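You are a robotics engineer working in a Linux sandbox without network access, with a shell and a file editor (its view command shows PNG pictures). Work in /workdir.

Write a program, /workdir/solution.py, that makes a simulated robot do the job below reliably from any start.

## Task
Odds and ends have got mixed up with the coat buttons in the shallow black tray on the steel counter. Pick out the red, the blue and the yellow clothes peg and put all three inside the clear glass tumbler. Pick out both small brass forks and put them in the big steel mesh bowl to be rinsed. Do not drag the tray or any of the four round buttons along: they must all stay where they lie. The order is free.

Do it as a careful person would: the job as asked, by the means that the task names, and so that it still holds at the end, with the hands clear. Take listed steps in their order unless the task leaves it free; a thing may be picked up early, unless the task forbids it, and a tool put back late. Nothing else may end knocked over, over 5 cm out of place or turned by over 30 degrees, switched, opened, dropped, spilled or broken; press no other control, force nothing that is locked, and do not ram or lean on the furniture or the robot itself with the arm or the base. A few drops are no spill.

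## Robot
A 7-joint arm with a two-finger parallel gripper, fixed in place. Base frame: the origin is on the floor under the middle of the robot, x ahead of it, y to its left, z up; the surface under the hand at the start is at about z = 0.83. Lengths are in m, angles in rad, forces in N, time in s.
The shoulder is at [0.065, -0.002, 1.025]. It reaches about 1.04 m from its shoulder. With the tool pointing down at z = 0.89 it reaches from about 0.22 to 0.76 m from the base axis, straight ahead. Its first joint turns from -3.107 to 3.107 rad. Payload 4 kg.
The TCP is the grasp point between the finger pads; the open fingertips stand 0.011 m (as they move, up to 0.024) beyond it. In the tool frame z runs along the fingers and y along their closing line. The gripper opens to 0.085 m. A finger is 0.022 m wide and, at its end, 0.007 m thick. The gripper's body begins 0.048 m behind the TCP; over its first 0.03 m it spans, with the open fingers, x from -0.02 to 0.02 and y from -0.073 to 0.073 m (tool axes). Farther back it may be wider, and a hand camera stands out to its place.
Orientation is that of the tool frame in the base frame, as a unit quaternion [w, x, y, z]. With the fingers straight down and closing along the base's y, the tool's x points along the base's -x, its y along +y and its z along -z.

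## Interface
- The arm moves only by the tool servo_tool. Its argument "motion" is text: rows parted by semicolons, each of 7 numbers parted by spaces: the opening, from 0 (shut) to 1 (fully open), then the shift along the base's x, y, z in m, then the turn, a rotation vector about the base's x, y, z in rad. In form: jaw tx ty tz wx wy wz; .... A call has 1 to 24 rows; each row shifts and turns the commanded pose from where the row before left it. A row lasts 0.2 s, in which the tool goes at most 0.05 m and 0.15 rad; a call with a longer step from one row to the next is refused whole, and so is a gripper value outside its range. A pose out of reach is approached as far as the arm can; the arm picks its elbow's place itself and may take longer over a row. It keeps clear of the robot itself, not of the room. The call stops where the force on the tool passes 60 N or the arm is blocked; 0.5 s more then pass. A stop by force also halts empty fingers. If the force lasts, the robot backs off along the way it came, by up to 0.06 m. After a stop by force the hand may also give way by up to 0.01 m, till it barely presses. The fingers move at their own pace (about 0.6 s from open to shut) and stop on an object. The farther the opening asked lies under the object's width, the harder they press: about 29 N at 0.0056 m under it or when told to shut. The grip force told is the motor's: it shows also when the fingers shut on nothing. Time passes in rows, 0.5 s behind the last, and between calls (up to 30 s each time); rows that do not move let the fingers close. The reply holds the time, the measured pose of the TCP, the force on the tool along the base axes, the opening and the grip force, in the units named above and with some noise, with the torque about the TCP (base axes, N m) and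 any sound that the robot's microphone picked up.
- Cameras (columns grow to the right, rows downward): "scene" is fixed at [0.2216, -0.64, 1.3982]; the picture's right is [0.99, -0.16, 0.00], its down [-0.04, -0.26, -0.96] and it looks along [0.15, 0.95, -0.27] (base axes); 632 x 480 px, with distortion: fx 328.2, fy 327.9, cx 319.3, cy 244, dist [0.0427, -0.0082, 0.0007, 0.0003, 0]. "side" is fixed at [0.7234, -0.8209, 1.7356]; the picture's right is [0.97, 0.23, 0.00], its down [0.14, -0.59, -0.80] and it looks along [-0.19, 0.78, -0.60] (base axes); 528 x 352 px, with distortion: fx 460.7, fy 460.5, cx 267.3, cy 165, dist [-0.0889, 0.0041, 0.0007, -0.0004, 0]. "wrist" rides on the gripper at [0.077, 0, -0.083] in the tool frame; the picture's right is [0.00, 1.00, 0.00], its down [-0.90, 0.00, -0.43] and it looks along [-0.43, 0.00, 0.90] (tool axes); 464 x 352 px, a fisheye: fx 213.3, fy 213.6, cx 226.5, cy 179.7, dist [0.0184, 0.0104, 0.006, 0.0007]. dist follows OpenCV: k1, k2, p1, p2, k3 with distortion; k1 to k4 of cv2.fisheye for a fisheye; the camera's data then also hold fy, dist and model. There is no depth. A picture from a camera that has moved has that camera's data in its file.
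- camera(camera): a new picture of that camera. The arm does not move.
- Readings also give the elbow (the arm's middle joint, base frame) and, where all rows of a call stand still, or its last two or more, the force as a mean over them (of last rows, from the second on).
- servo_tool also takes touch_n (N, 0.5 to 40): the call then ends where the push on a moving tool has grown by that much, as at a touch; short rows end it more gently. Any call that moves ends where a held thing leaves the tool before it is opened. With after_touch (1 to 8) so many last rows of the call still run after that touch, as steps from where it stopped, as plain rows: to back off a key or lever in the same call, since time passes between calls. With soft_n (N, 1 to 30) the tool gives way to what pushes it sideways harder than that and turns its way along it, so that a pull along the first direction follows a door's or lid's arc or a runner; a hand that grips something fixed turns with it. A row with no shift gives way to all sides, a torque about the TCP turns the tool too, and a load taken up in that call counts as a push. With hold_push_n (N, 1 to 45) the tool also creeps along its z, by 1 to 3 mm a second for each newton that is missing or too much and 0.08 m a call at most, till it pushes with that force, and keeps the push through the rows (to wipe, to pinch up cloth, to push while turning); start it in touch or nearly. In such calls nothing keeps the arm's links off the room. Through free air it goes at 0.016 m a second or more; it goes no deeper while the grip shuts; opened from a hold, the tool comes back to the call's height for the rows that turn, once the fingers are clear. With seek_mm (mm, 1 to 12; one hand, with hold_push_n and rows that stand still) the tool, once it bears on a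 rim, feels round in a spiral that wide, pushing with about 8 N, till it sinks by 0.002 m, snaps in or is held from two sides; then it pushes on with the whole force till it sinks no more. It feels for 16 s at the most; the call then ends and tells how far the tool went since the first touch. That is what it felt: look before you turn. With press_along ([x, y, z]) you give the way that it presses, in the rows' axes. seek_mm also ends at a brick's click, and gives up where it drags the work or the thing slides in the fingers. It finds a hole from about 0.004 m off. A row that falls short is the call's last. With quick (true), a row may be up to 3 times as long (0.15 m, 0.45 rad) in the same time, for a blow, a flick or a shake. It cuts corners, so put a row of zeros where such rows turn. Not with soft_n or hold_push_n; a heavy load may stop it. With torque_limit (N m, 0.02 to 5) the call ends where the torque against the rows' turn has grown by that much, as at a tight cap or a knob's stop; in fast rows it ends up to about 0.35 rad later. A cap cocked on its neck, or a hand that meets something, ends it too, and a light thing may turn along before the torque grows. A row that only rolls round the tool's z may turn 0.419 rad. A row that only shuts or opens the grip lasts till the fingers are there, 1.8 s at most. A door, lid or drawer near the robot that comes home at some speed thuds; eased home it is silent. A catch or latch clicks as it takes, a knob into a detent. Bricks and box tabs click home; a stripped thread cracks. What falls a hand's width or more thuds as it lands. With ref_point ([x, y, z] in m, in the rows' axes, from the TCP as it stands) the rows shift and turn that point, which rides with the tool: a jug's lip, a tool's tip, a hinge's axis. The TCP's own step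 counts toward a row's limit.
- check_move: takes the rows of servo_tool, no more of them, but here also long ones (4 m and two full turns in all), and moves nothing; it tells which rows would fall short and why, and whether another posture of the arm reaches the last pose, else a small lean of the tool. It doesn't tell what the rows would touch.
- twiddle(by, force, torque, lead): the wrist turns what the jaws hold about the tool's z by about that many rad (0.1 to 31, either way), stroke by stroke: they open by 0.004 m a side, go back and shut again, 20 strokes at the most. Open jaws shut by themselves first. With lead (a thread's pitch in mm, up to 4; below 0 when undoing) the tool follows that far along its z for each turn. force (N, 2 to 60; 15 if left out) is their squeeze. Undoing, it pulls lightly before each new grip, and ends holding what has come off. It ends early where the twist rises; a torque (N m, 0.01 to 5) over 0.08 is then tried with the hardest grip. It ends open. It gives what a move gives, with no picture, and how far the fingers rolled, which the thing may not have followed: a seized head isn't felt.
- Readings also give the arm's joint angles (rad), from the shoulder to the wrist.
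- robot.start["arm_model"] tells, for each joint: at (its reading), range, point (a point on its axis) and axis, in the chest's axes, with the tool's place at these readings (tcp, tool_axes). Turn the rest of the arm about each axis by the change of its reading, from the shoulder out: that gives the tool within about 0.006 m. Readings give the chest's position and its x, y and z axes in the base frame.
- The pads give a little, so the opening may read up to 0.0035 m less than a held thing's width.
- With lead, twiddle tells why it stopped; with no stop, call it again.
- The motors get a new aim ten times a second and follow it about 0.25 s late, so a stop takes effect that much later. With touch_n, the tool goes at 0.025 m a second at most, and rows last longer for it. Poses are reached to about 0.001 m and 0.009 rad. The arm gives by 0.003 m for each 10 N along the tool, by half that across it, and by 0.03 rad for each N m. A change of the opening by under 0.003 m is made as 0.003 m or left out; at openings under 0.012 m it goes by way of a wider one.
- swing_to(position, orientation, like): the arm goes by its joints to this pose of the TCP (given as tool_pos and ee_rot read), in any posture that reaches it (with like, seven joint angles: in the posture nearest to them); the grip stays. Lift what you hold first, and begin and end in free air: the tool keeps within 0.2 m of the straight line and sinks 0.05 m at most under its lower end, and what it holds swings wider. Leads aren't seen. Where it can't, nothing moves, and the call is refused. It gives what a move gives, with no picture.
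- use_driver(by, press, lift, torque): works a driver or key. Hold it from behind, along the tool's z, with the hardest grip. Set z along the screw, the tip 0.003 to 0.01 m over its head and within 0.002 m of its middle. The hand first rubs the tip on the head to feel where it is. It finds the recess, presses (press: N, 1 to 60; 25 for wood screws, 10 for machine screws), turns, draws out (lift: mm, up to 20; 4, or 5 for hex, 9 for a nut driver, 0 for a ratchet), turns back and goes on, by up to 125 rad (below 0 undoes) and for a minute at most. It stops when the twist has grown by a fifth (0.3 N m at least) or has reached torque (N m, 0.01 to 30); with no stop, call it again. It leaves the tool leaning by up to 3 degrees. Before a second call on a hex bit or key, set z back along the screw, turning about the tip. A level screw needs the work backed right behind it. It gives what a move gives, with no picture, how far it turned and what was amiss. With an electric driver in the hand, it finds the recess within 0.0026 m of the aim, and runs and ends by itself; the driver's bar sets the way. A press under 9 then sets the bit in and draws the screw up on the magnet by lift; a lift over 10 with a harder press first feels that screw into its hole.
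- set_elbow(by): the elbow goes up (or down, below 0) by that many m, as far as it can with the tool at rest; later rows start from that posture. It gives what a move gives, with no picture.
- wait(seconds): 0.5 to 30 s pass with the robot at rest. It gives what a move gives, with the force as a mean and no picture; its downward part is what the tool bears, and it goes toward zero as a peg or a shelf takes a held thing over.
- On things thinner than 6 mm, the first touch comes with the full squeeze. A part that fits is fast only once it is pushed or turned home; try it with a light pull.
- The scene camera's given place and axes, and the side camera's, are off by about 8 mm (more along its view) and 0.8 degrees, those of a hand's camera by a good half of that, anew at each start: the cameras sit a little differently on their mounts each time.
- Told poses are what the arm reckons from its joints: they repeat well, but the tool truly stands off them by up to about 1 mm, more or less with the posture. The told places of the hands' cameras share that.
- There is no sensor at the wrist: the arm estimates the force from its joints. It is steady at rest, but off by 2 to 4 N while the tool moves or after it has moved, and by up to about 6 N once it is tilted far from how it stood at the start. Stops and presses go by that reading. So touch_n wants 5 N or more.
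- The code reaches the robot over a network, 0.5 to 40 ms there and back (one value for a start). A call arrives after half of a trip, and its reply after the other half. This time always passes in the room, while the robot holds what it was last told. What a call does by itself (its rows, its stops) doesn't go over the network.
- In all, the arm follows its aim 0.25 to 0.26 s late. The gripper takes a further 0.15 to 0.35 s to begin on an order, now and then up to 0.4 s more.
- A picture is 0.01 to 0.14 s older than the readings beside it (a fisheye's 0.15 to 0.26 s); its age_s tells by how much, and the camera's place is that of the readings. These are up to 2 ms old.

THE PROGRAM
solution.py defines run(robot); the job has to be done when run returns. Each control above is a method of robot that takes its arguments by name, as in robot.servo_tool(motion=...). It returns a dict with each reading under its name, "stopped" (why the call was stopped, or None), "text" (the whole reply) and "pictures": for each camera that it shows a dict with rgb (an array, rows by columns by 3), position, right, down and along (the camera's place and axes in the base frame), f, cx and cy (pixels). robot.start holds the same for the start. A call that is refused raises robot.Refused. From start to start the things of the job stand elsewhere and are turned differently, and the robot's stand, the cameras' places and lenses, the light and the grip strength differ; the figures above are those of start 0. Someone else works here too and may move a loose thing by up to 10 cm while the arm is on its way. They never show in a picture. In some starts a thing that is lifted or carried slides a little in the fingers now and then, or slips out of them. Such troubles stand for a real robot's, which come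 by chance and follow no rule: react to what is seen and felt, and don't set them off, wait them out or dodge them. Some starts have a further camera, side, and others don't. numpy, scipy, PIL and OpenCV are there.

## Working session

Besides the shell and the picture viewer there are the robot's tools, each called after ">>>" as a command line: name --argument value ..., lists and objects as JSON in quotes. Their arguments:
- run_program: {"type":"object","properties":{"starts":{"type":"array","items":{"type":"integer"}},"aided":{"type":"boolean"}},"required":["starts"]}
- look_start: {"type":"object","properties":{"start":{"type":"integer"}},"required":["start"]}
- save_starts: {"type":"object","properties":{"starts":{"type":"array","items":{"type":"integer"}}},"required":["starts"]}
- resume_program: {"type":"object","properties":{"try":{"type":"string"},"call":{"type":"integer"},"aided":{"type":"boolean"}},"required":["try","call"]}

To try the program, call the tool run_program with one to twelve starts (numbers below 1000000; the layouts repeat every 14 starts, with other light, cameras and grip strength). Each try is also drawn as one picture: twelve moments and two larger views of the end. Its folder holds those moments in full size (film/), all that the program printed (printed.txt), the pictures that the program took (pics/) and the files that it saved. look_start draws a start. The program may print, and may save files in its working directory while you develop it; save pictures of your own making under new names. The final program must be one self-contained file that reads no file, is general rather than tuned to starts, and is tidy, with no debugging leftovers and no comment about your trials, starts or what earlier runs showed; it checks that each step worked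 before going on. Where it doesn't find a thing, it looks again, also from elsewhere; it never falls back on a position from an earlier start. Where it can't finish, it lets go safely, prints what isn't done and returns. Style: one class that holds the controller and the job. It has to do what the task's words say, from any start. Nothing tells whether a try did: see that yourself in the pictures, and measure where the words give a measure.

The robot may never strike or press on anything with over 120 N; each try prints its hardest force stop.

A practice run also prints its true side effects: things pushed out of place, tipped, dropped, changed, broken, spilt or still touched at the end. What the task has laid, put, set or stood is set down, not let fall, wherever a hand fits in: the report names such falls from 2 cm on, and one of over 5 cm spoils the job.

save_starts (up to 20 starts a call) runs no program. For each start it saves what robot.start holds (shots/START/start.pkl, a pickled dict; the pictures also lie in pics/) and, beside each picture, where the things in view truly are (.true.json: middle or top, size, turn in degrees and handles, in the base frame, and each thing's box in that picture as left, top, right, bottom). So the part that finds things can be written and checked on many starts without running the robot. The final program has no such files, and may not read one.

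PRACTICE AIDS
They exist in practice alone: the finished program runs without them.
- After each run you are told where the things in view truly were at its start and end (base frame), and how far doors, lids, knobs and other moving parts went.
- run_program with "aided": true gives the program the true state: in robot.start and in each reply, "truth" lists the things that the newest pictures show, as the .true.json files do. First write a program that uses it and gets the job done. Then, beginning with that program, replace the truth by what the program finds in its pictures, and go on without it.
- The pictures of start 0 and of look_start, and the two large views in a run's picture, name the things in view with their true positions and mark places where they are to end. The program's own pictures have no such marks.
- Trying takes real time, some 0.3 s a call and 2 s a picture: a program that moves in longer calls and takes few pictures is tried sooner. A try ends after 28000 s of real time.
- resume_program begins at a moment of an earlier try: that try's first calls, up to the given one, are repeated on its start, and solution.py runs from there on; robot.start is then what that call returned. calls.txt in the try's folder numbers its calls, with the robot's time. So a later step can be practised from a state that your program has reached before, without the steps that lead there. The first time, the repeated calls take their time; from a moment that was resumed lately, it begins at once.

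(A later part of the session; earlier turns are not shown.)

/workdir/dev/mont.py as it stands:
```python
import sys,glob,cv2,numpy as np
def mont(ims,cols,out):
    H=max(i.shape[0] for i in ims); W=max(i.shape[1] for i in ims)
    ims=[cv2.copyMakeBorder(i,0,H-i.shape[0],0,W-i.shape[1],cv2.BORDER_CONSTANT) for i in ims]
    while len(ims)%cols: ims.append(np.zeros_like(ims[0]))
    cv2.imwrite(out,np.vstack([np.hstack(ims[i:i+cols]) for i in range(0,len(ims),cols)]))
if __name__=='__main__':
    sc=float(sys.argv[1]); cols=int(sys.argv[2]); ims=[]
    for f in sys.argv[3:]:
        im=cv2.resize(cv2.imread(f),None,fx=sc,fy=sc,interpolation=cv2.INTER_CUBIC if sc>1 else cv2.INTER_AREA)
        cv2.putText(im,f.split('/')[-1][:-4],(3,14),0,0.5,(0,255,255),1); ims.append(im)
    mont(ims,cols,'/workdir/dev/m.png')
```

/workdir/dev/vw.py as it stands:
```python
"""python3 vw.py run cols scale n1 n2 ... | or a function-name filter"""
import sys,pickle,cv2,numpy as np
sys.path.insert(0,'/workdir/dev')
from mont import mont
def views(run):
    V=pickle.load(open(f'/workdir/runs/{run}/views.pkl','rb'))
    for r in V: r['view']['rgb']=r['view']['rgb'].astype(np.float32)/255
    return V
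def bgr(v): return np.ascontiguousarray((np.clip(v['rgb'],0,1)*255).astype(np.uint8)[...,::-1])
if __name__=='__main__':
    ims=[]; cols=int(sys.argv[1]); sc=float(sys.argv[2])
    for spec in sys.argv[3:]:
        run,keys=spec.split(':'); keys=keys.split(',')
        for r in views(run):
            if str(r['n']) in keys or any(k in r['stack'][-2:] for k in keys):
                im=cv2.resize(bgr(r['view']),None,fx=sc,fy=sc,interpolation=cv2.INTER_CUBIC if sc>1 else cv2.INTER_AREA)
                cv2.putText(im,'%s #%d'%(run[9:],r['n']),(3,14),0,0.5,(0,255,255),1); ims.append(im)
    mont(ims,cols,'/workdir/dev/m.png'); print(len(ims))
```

View /workdir/dev/m.png

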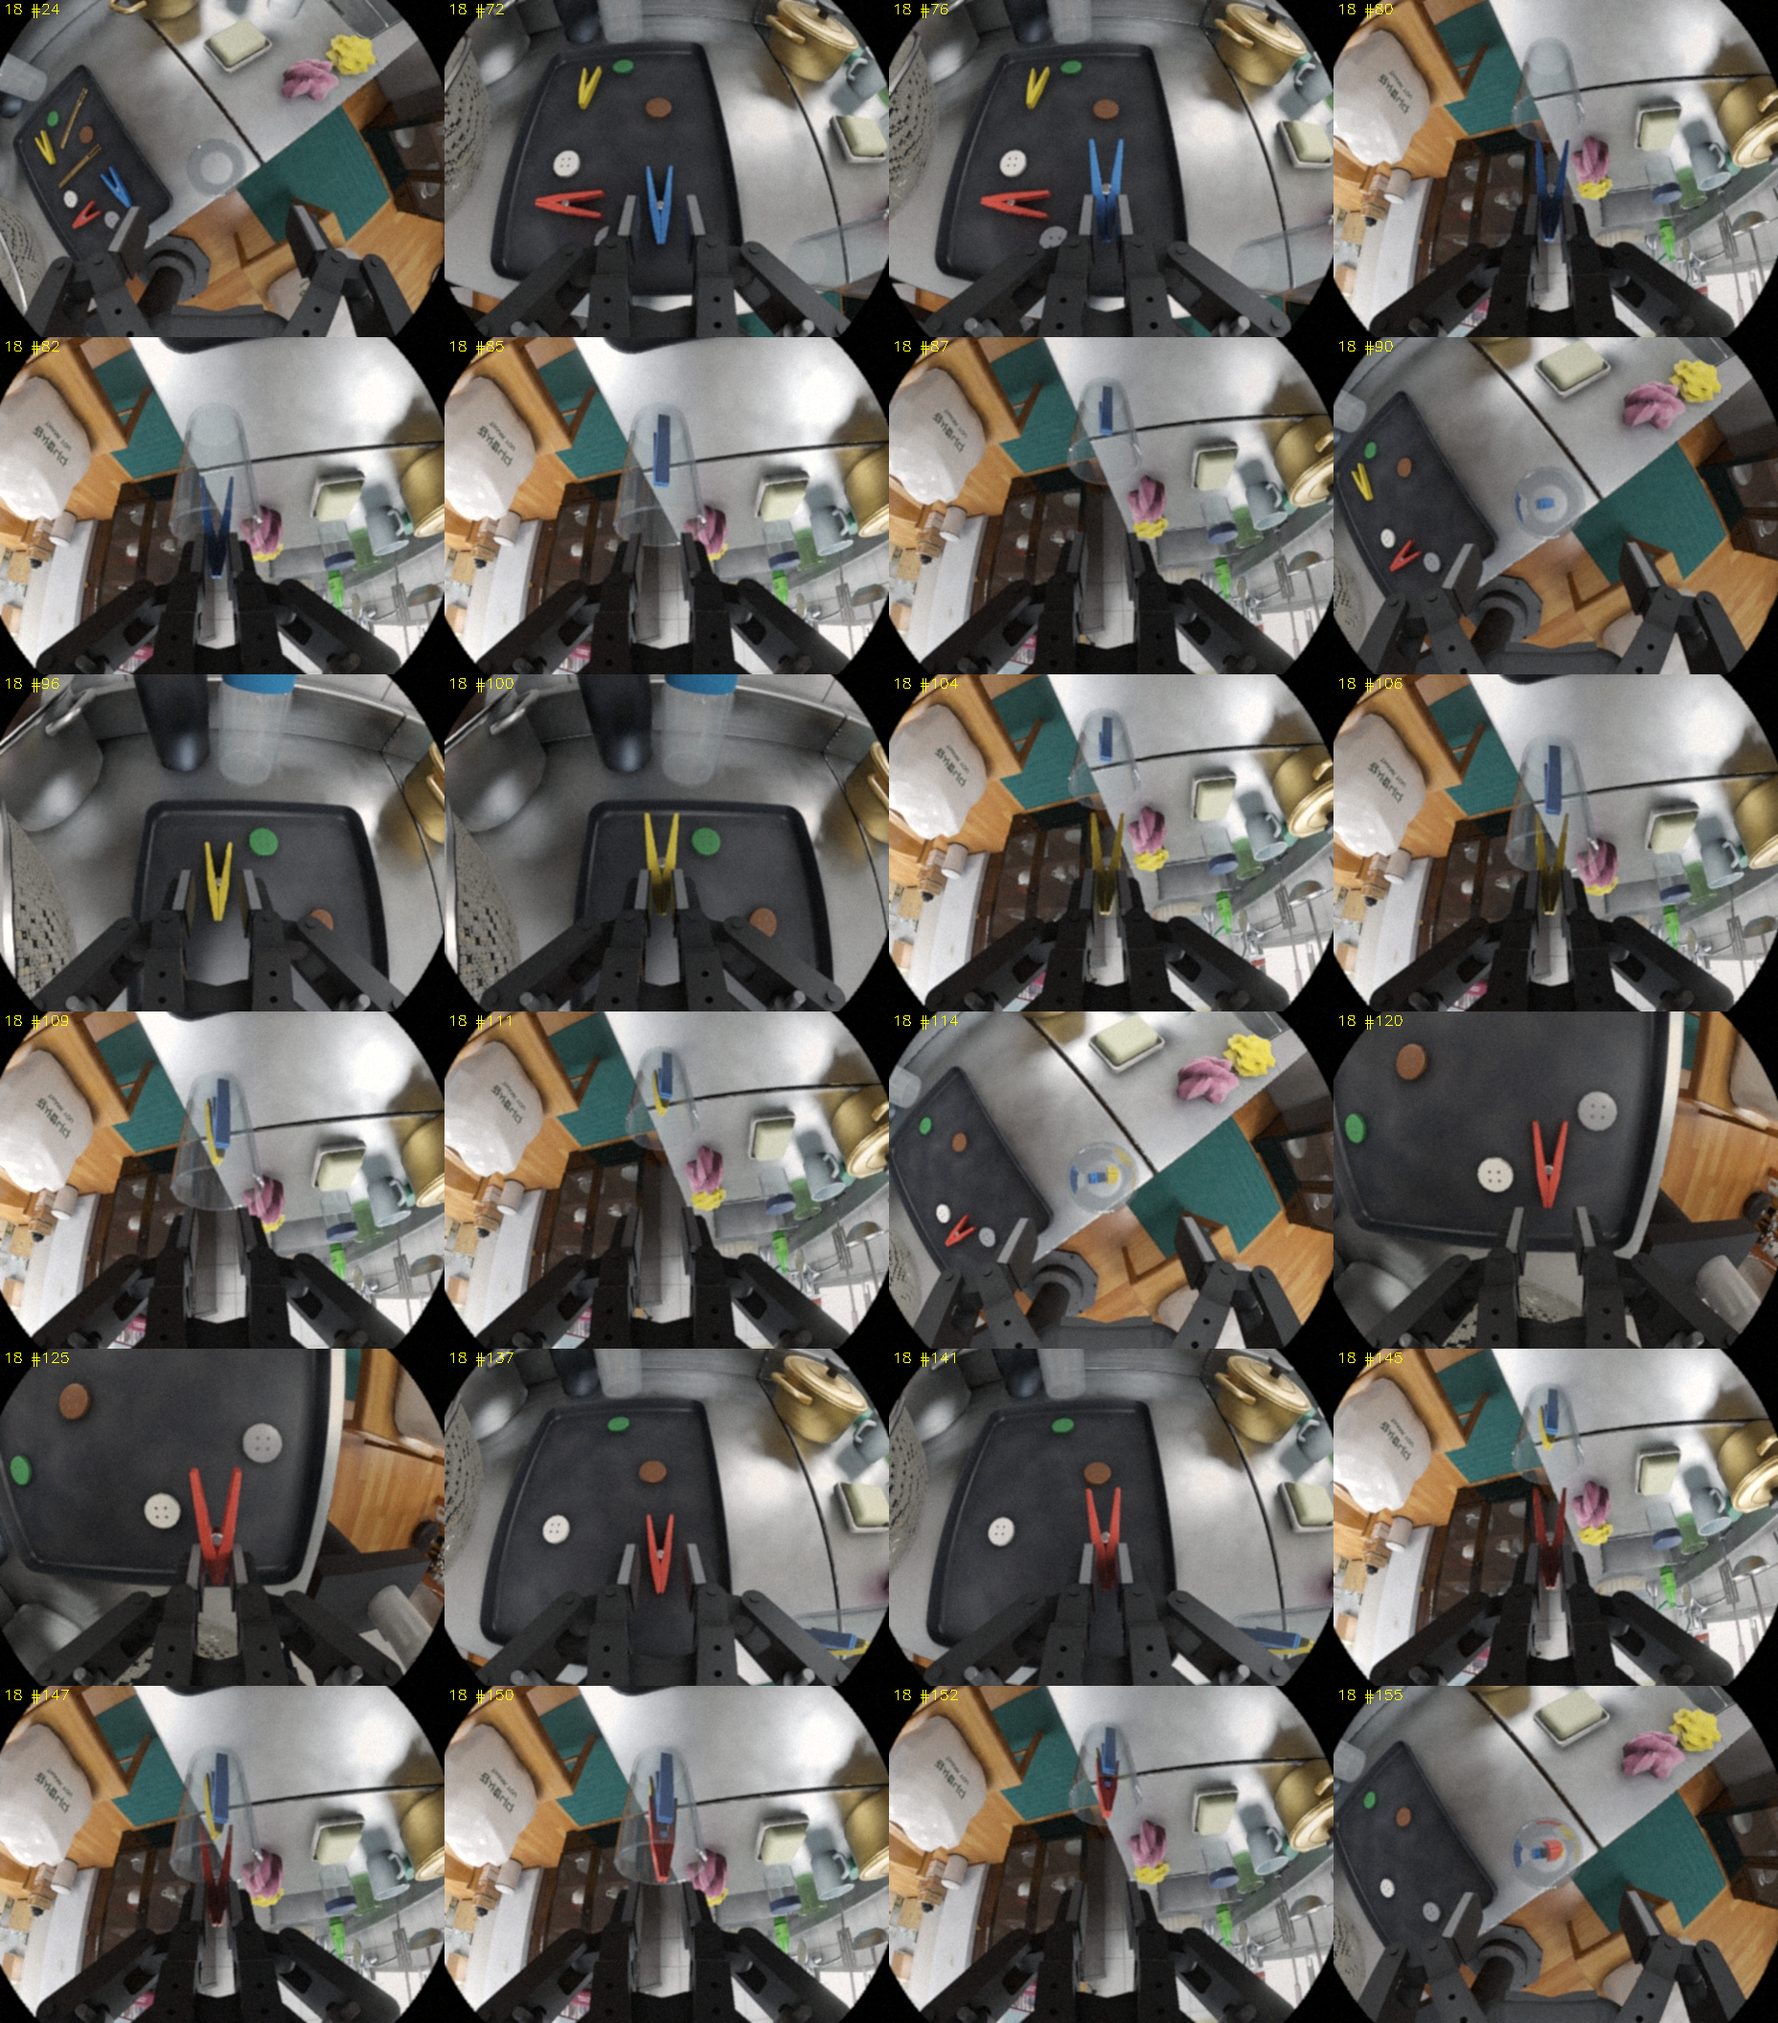

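```bash
cd /workdir && for s in 16 19; do sed -n 68,104p runs/011_start$s/debug.txt | cut -c1-175; echo ....; done; sed -n 205,250p runs/011_start19/debug.txt | cut -c1-175
```

```text
  find_things view27 red -> (red([0.4630 0.1199 0.8360] -47 L73 W27))
> bowl_fork  brass([0.5514 0.1461 0.8325] -46 L123 W13)
  > pick  brass([0.5514 0.1461 0.8325] -46 L123 W13) upright_grasps
    > approach  (P([0.5514 0.1461 0.8555] -46 0) ..14) 0.0500 brass([0.5514 0.1461 0.8325] -46 L123 W13)
      #29 servo20 t49.1 [0.552, 0.1471, 0.9055] F[0.6, 1.0, 2.4] w0.0275 g0 q[0.6, 0.6, 0.4, 1.5, -0.3, 1.1, -0.9] 
    < P([0.5514 0.1461 0.8555] -46 0)
       T brass fruit fork [0.569, 0.123, 0.836] yaw -45.0 tilt 0
    #30 look
    find_things view30 brass -> (brass([0.5717 0.1228 0.8325] -46 L127 W11))
    > lower  P([0.5474 0.1480 0.8555] -46 0) 0.0100
      #31 servo17 t52.9 [0.5484, 0.1487, 0.8584] F[-0.8, 1.1, 1.8] w0.0275 g0 q[0.5, 0.7, 0.4, 1.6, -0.3, 1.0, -0.8] stopped in row 10: TOUCH
    < 0.0029
    #32 servo2 t53.8 [0.5476, 0.1479, 0.8602] F[0.0, 0.5, 0.9] w0.0275 g0 q[0.5, 0.7, 0.4, 1.6, -0.3, 1.0, -0.8] 
    #33 servo1 t55.1 [0.5476, 0.1479, 0.8602] F[-0.1, 0.7, 1.0] w0.0099 g24 q[0.5, 0.7, 0.4, 1.6, -0.3, 1.0, -0.8] 
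    #34 servo5 t56.6 [0.5472, 0.1485, 0.91] F[0.8, 0.2, 0.0] w0.0099 g23 q[0.6, 0.6, 0.4, 1.5, -0.3, 1.1, -0.9] 
       T brass fruit fork [0.57, 0.124, 0.886] yaw -46.0 tilt 0
    #35 look
  > approach  (P([0.3190 0.3834 0.8570] -46 0) ..35) 0.1460
    #37 servo20 t61.2 [0.3182, 0.3831, 1.0023] F[-0.8, 1.7, 2.8] w0.0099 g24 q[1.2, 0.4, 0.4, 1.5, -0.2, 1.3, -1.6] 
  < P([0.3190 0.3834 0.8570] -46 0)
     T brass fruit fork [0.341, 0.358, 0.977] yaw -46.0 tilt 1
  #38 look
  > set_down  P([0.3190 0.3834 0.8570] -46 0)
    > lower  P([0.3190 0.3834 0.8570] -46 0) 0.0100
      #39 servo22 t67.9 [0.3194, 0.384, 0.8637] F[0.4, -0.6, 1.0] w0.0000 g19 q[1.2, 0.6, 0.3, 1.7, -0.2, 0.9, -1.6] stopped in row 10: the held thing left the tool
    < 0.0067
    #40 servo2 t68.8 [0.3195, 0.3839, 0.8647] F[-0.1, 1.6, 0.8] w0.0000 g19 q[1.2, 0.6, 0.3, 1.7, -0.2, 0.9, -1.6] 
    #41 servo1 t70.2 [0.3195, 0.3839, 0.8647] F[-0.1, 1.7, 0.8] w0.0281 g0 q[1.2, 0.6, 0.3, 1.7, -0.2, 0.9, -1.6] 
    #42 servo5 t71.7 [0.3196, 0.3835, 0.9153] F[0.1, 0.2, 0.8] w0.0281 g0 q[1.2, 0.5, 0.4, 1.7, -0.2, 1.0, -1.6] 
  > inspect_bowl 
    > approach  (P([0.3070 0.3096 1.0187] 44 25) ..18)
      #44 servo20 t77.0 [0.3074, 0.3107, 1.0181] F[1.9, 1.2, -0.8] w0.0853 g0 q[1.1, -0.0, 0.1, 2.1, 0.1, 0.7, -0.3] 
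    < P([0.3070 0.3096 1.0187] 44 25)
       T brass fruit fork [0.341, 0.358, 0.837] yaw -45.0 tilt 0
    #45 look
    find_round bowl_support -> (([0.3320 0.3377 0.8265], 0.4324))
    find_things view45 brass -> (brass([0.3421 0.3616 0.8335] -46 L116 W9))
....
  find_things view27 red -> (red([0.4629 0.1159 0.8398] -45 L71 W25))
> bowl_fork  brass([0.5480 0.1445 0.8363] -44 L119 W12)
  > pick  brass([0.5480 0.1445 0.8363] -44 L119 W12) upright_grasps
    > approach  (P([0.5480 0.1445 0.8593] -44 0) ..14) 0.0500 brass([0.5480 0.1445 0.8363] -44 L119 W12)
      #29 servo20 t49.9 [0.5481, 0.1447, 0.9088] F[0.5, -2.3, 1.5] w0.0279 g0 q[0.6, 0.6, 0.5, 1.5, -0.3, 1.1, -0.8] 
    < P([0.5480 0.1445 0.8593] -44 0)
    #30 look
    find_things view30 brass -> (brass([0.5466 0.1451 0.8363] -45 L121 W11))
    > lower  P([0.5466 0.1451 0.8593] -45 0) 0.0100
      #31 servo17 t54.6 [0.5465, 0.1451, 0.8575] F[1.8, -1.2, 1.0] w0.0275 g0 q[0.6, 0.7, 0.4, 1.6, -0.3, 1.0, -0.8] stopped in row 14: TOUCH
    < -0.0018
    #32 servo2 t55.5 [0.5462, 0.145, 0.8588] F[1.0, -0.3, 0.4] w0.0279 g0 q[0.6, 0.7, 0.4, 1.6, -0.3, 1.0, -0.8] 
    #33 servo1 t56.7 [0.5461, 0.145, 0.8589] F[0.5, -0.1, 0.9] w0.0099 g42 q[0.6, 0.7, 0.4, 1.6, -0.3, 1.0, -0.8] 
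    #34 servo5 t58.2 [0.546, 0.1441, 0.9091] F[-1.4, -0.3, -1.1] w0.0099 g43 q[0.6, 0.6, 0.5, 1.5, -0.3, 1.1, -0.8] 
       T brass fruit fork [0.547, 0.143, 0.886] yaw -45.0 tilt 0
    #35 look
  > approach  (P([0.3382 0.3525 0.8608] -45 0) ..35) 0.1460
    #37 servo19 t62.6 [0.3381, 0.3524, 1.0061] F[0.3, -2.8, -0.4] w0.0099 g42 q[1.2, 0.4, 0.4, 1.5, -0.2, 1.3, -1.5] 
  < P([0.3382 0.3525 0.8608] -45 0)
     T brass fruit fork [0.339, 0.352, 0.983] yaw -45.0 tilt 1
  #38 look
  > set_down  P([0.3382 0.3525 0.8608] -45 0)
    > lower  P([0.3382 0.3525 0.8608] -45 0) 0.0100
      #39 servo22 t68.7 [0.3385, 0.3529, 0.8669] F[-0.8, 0.6, 0.2] w0.0000 g34 q[1.1, 0.5, 0.4, 1.8, -0.2, 0.9, -1.5] stopped in row 8: the held thing left the tool
    < 0.0061
    #40 servo2 t69.6 [0.3385, 0.3528, 0.8678] F[-0.1, 0.4, 0.4] w0.0000 g34 q[1.1, 0.5, 0.4, 1.8, -0.2, 0.9, -1.5] 
    #41 servo1 t70.7 [0.3384, 0.3528, 0.8678] F[0.0, 0.3, 0.4] w0.0279 g0 q[1.1, 0.5, 0.4, 1.8, -0.2, 0.9, -1.5] 
    #42 servo5 t72.3 [0.3382, 0.3523, 0.9188] F[0.1, -0.1, -1.1] w0.0279 g0 q[1.2, 0.5, 0.4, 1.7, -0.2, 1.0, -1.5] 
  > inspect_bowl 
    > approach  (P([0.3036 0.3033 1.0225] 45 25) ..18)
      #44 servo20 t77.8 [0.304, 0.303, 1.0222] F[-1.1, -0.8, -1.0] w0.0851 g0 q[1.1, -0.1, 0.1, 2.1, 0.1, 0.7, -0.2] 
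    < P([0.3036 0.3033 1.0225] 45 25)
       T brass fruit fork [0.325, 0.338, 0.837] yaw -45.0 tilt 180
    #45 look
    find_round bowl_support -> (([0.3285 0.3310 0.8303], 0.5549))
    find_things view45 brass -> (brass([0.3250 0.3380 0.8373] -45 L116 W9))
> inspect_tray 
....
  find_things view95 blue -> ()
  find_things view95 yellow -> (yellow([0.5726 0.2334 0.8398] 45 L74 W26))
  find_things view95 red -> (red([0.4635 0.1164 0.8398] -44 L72 W25))
  #96 set_e1 t158.9 [0.5026, 0.0988, 1.0421] F[-0.8, -1.1, -0.2] w0.0851 g0 q[2.5, -0.2, 2.4, 1.8, -0.2, 0.9, 0.9] out of reach, approached as far as the arm can: row 1
> glass_peg  yellow([0.5726 0.2334 0.8398] 45 L74 W26)
  > pick  yellow([0.5726 0.2334 0.8398] 45 L74 W26) nose_grasps
    > approach  (P([0.5490 0.2099 0.8591] 45 50)) 0.0500 yellow([0.5726 0.2334 0.8398] 45 L74 W26)
      #98 servo11 t162.6 [0.549, 0.2095, 0.9085] F[-0.1, -2.2, -0.9] w0.0279 g0 q[2.5, -0.8, 2.0, 2.3, -0.4, -0.3, 1.2] 
    < P([0.5490 0.2099 0.8591] 45 50)
    #99 look
    find_things view99 yellow -> (yellow([0.5736 0.2341 0.8398] 46 L74 W24))
    > lower  P([0.5503 0.2102 0.8598] 46 50)
      #100 servo9 t166.2 [0.5498, 0.2106, 0.8603] F[0.0, -1.8, -0.1] w0.0279 g0 q[2.5, -1.0, 2.1, 2.3, -0.3, -0.5, 1.2] 
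    < 0.0005
    #101 servo1 t167.5 [0.5497, 0.2106, 0.8603] F[0.0, -1.7, -0.1] w0.0136 g43 q[2.5, -1.0, 2.1, 2.3, -0.3, -0.5, 1.2] 
    #102 servo5 t169.0 [0.55, 0.2103, 0.9101] F[-0.9, -2.0, -0.6] w0.0136 g42 q[2.5, -0.8, 2.0, 2.3, -0.4, -0.3, 1.2] 
       T yellow clothes peg [0.578, 0.229, 0.89] yaw 46.0 tilt 0
    #103 look
  > approach  (P([0.5898 -0.0657 0.9777] 128 -34) ..16) 0.0650
    #105 servo24 t170.3 [0.5491, 0.2105, 0.9772] F[-1.4, -1.4, -2.6] w0.0000 g34 q[2.4, -0.6, 2.0, 2.2, -0.5, -0.1, 1.1] stopped in row 4: the held thing left the tool
  ! approach: Setback('the move was stopped: stopped in row 4: the held thing left the tool; the commanded pose is now the measured one')
! glass_peg: Setback('the move was stopped: stopped in row 4: the held thing left the tool; the commanded pose is now the measured one')
> let_go 
     T yellow clothes peg [0.576, 0.222, 0.839] yaw 45.0 tilt 0
  #106 look
  #107 servo1 t171.7 [0.5493, 0.2106, 0.9771] F[-0.9, -2.8, -2.4] w0.0279 g0 q[2.4, -0.6, 2.0, 2.2, -0.5, -0.1, 1.1] 
  #108 servo5 t173.2 [0.5488, 0.2104, 1.0271] F[0.1, -0.4, -1.5] w0.0279 g0 q[2.3, -0.4, 1.9, 2.1, -0.5, 0.1, 1.1] 
> inspect_tray 
  > approach  (P([0.5031 0.0989 1.0425] 45 25) ..18)
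    #110 servo10 t176.6 [0.5041, 0.099, 1.0428] F[0.5, -0.6, -0.5] w0.0851 g0 q[2.3, -0.2, 2.2, 1.8, -0.2, 0.9, 0.8] 
  < P([0.5031 0.0989 1.0425] 45 25)
  #111 look
  find_things view111 brass -> ()
  find_things view111 blue -> ()
  find_things view111 yellow -> (yellow([0.5705 0.2256 0.8398] 45 L73 W27))
  find_things view111 red -> (red([0.4631 0.1161 0.8398] -45 L71 W25))
  #112 set_e1 t177.8 [0.504, 0.0989, 1.0427] F[0.5, -0.6, -0.5] w0.0851 g0 q[2.3, -0.2, 2.2, 1.8, -0.2, 0.9, 0.8] out of reach, approached as far as the arm can: row 1
> glass_peg  yellow([0.5705 0.2256 0.8398] 45 L73 W27)
  > pick  yellow([0.5705 0.2256 0.8398] 45 L73 W27) nose_grasps
    > approach  (P([0.5470 0.2020 0.8591] 45 50)) 0.0500 yellow([0.5705 0.2256 0.8398] 45 L73 W27)
      #114 servo11 t181.4 [0.5463, 0.2022, 0.9092] F[-1.4, -0.5, -0.8] w0.0275 g0 q[2.5, -0.8, 2.1, 2.3, -0.2, -0.3, 1.0] 
    < P([0.5470 0.2020 0.8591] 45 50)
    #115 look
    find_things view115 yellow -> (yellow([0.5719 0.2267 0.8398] 46 L74 W25))
    > lower  P([0.5486 0.2030 0.8598] 46 50)
      #116 servo9 t185.0 [0.5492, 0.203, 0.8595] F[-0.5, -2.9, -1.3] w0.0275 g0 q[2.5, -0.9, 2.2, 2.3, -0.2, -0.4, 1.1] 
```

```bash
cd /workdir && python3 dev/vw.py 4 1 011_start16:bowl_fork,inspect_bowl 011_start19:34,38,45,102,106
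```

```text
11
```

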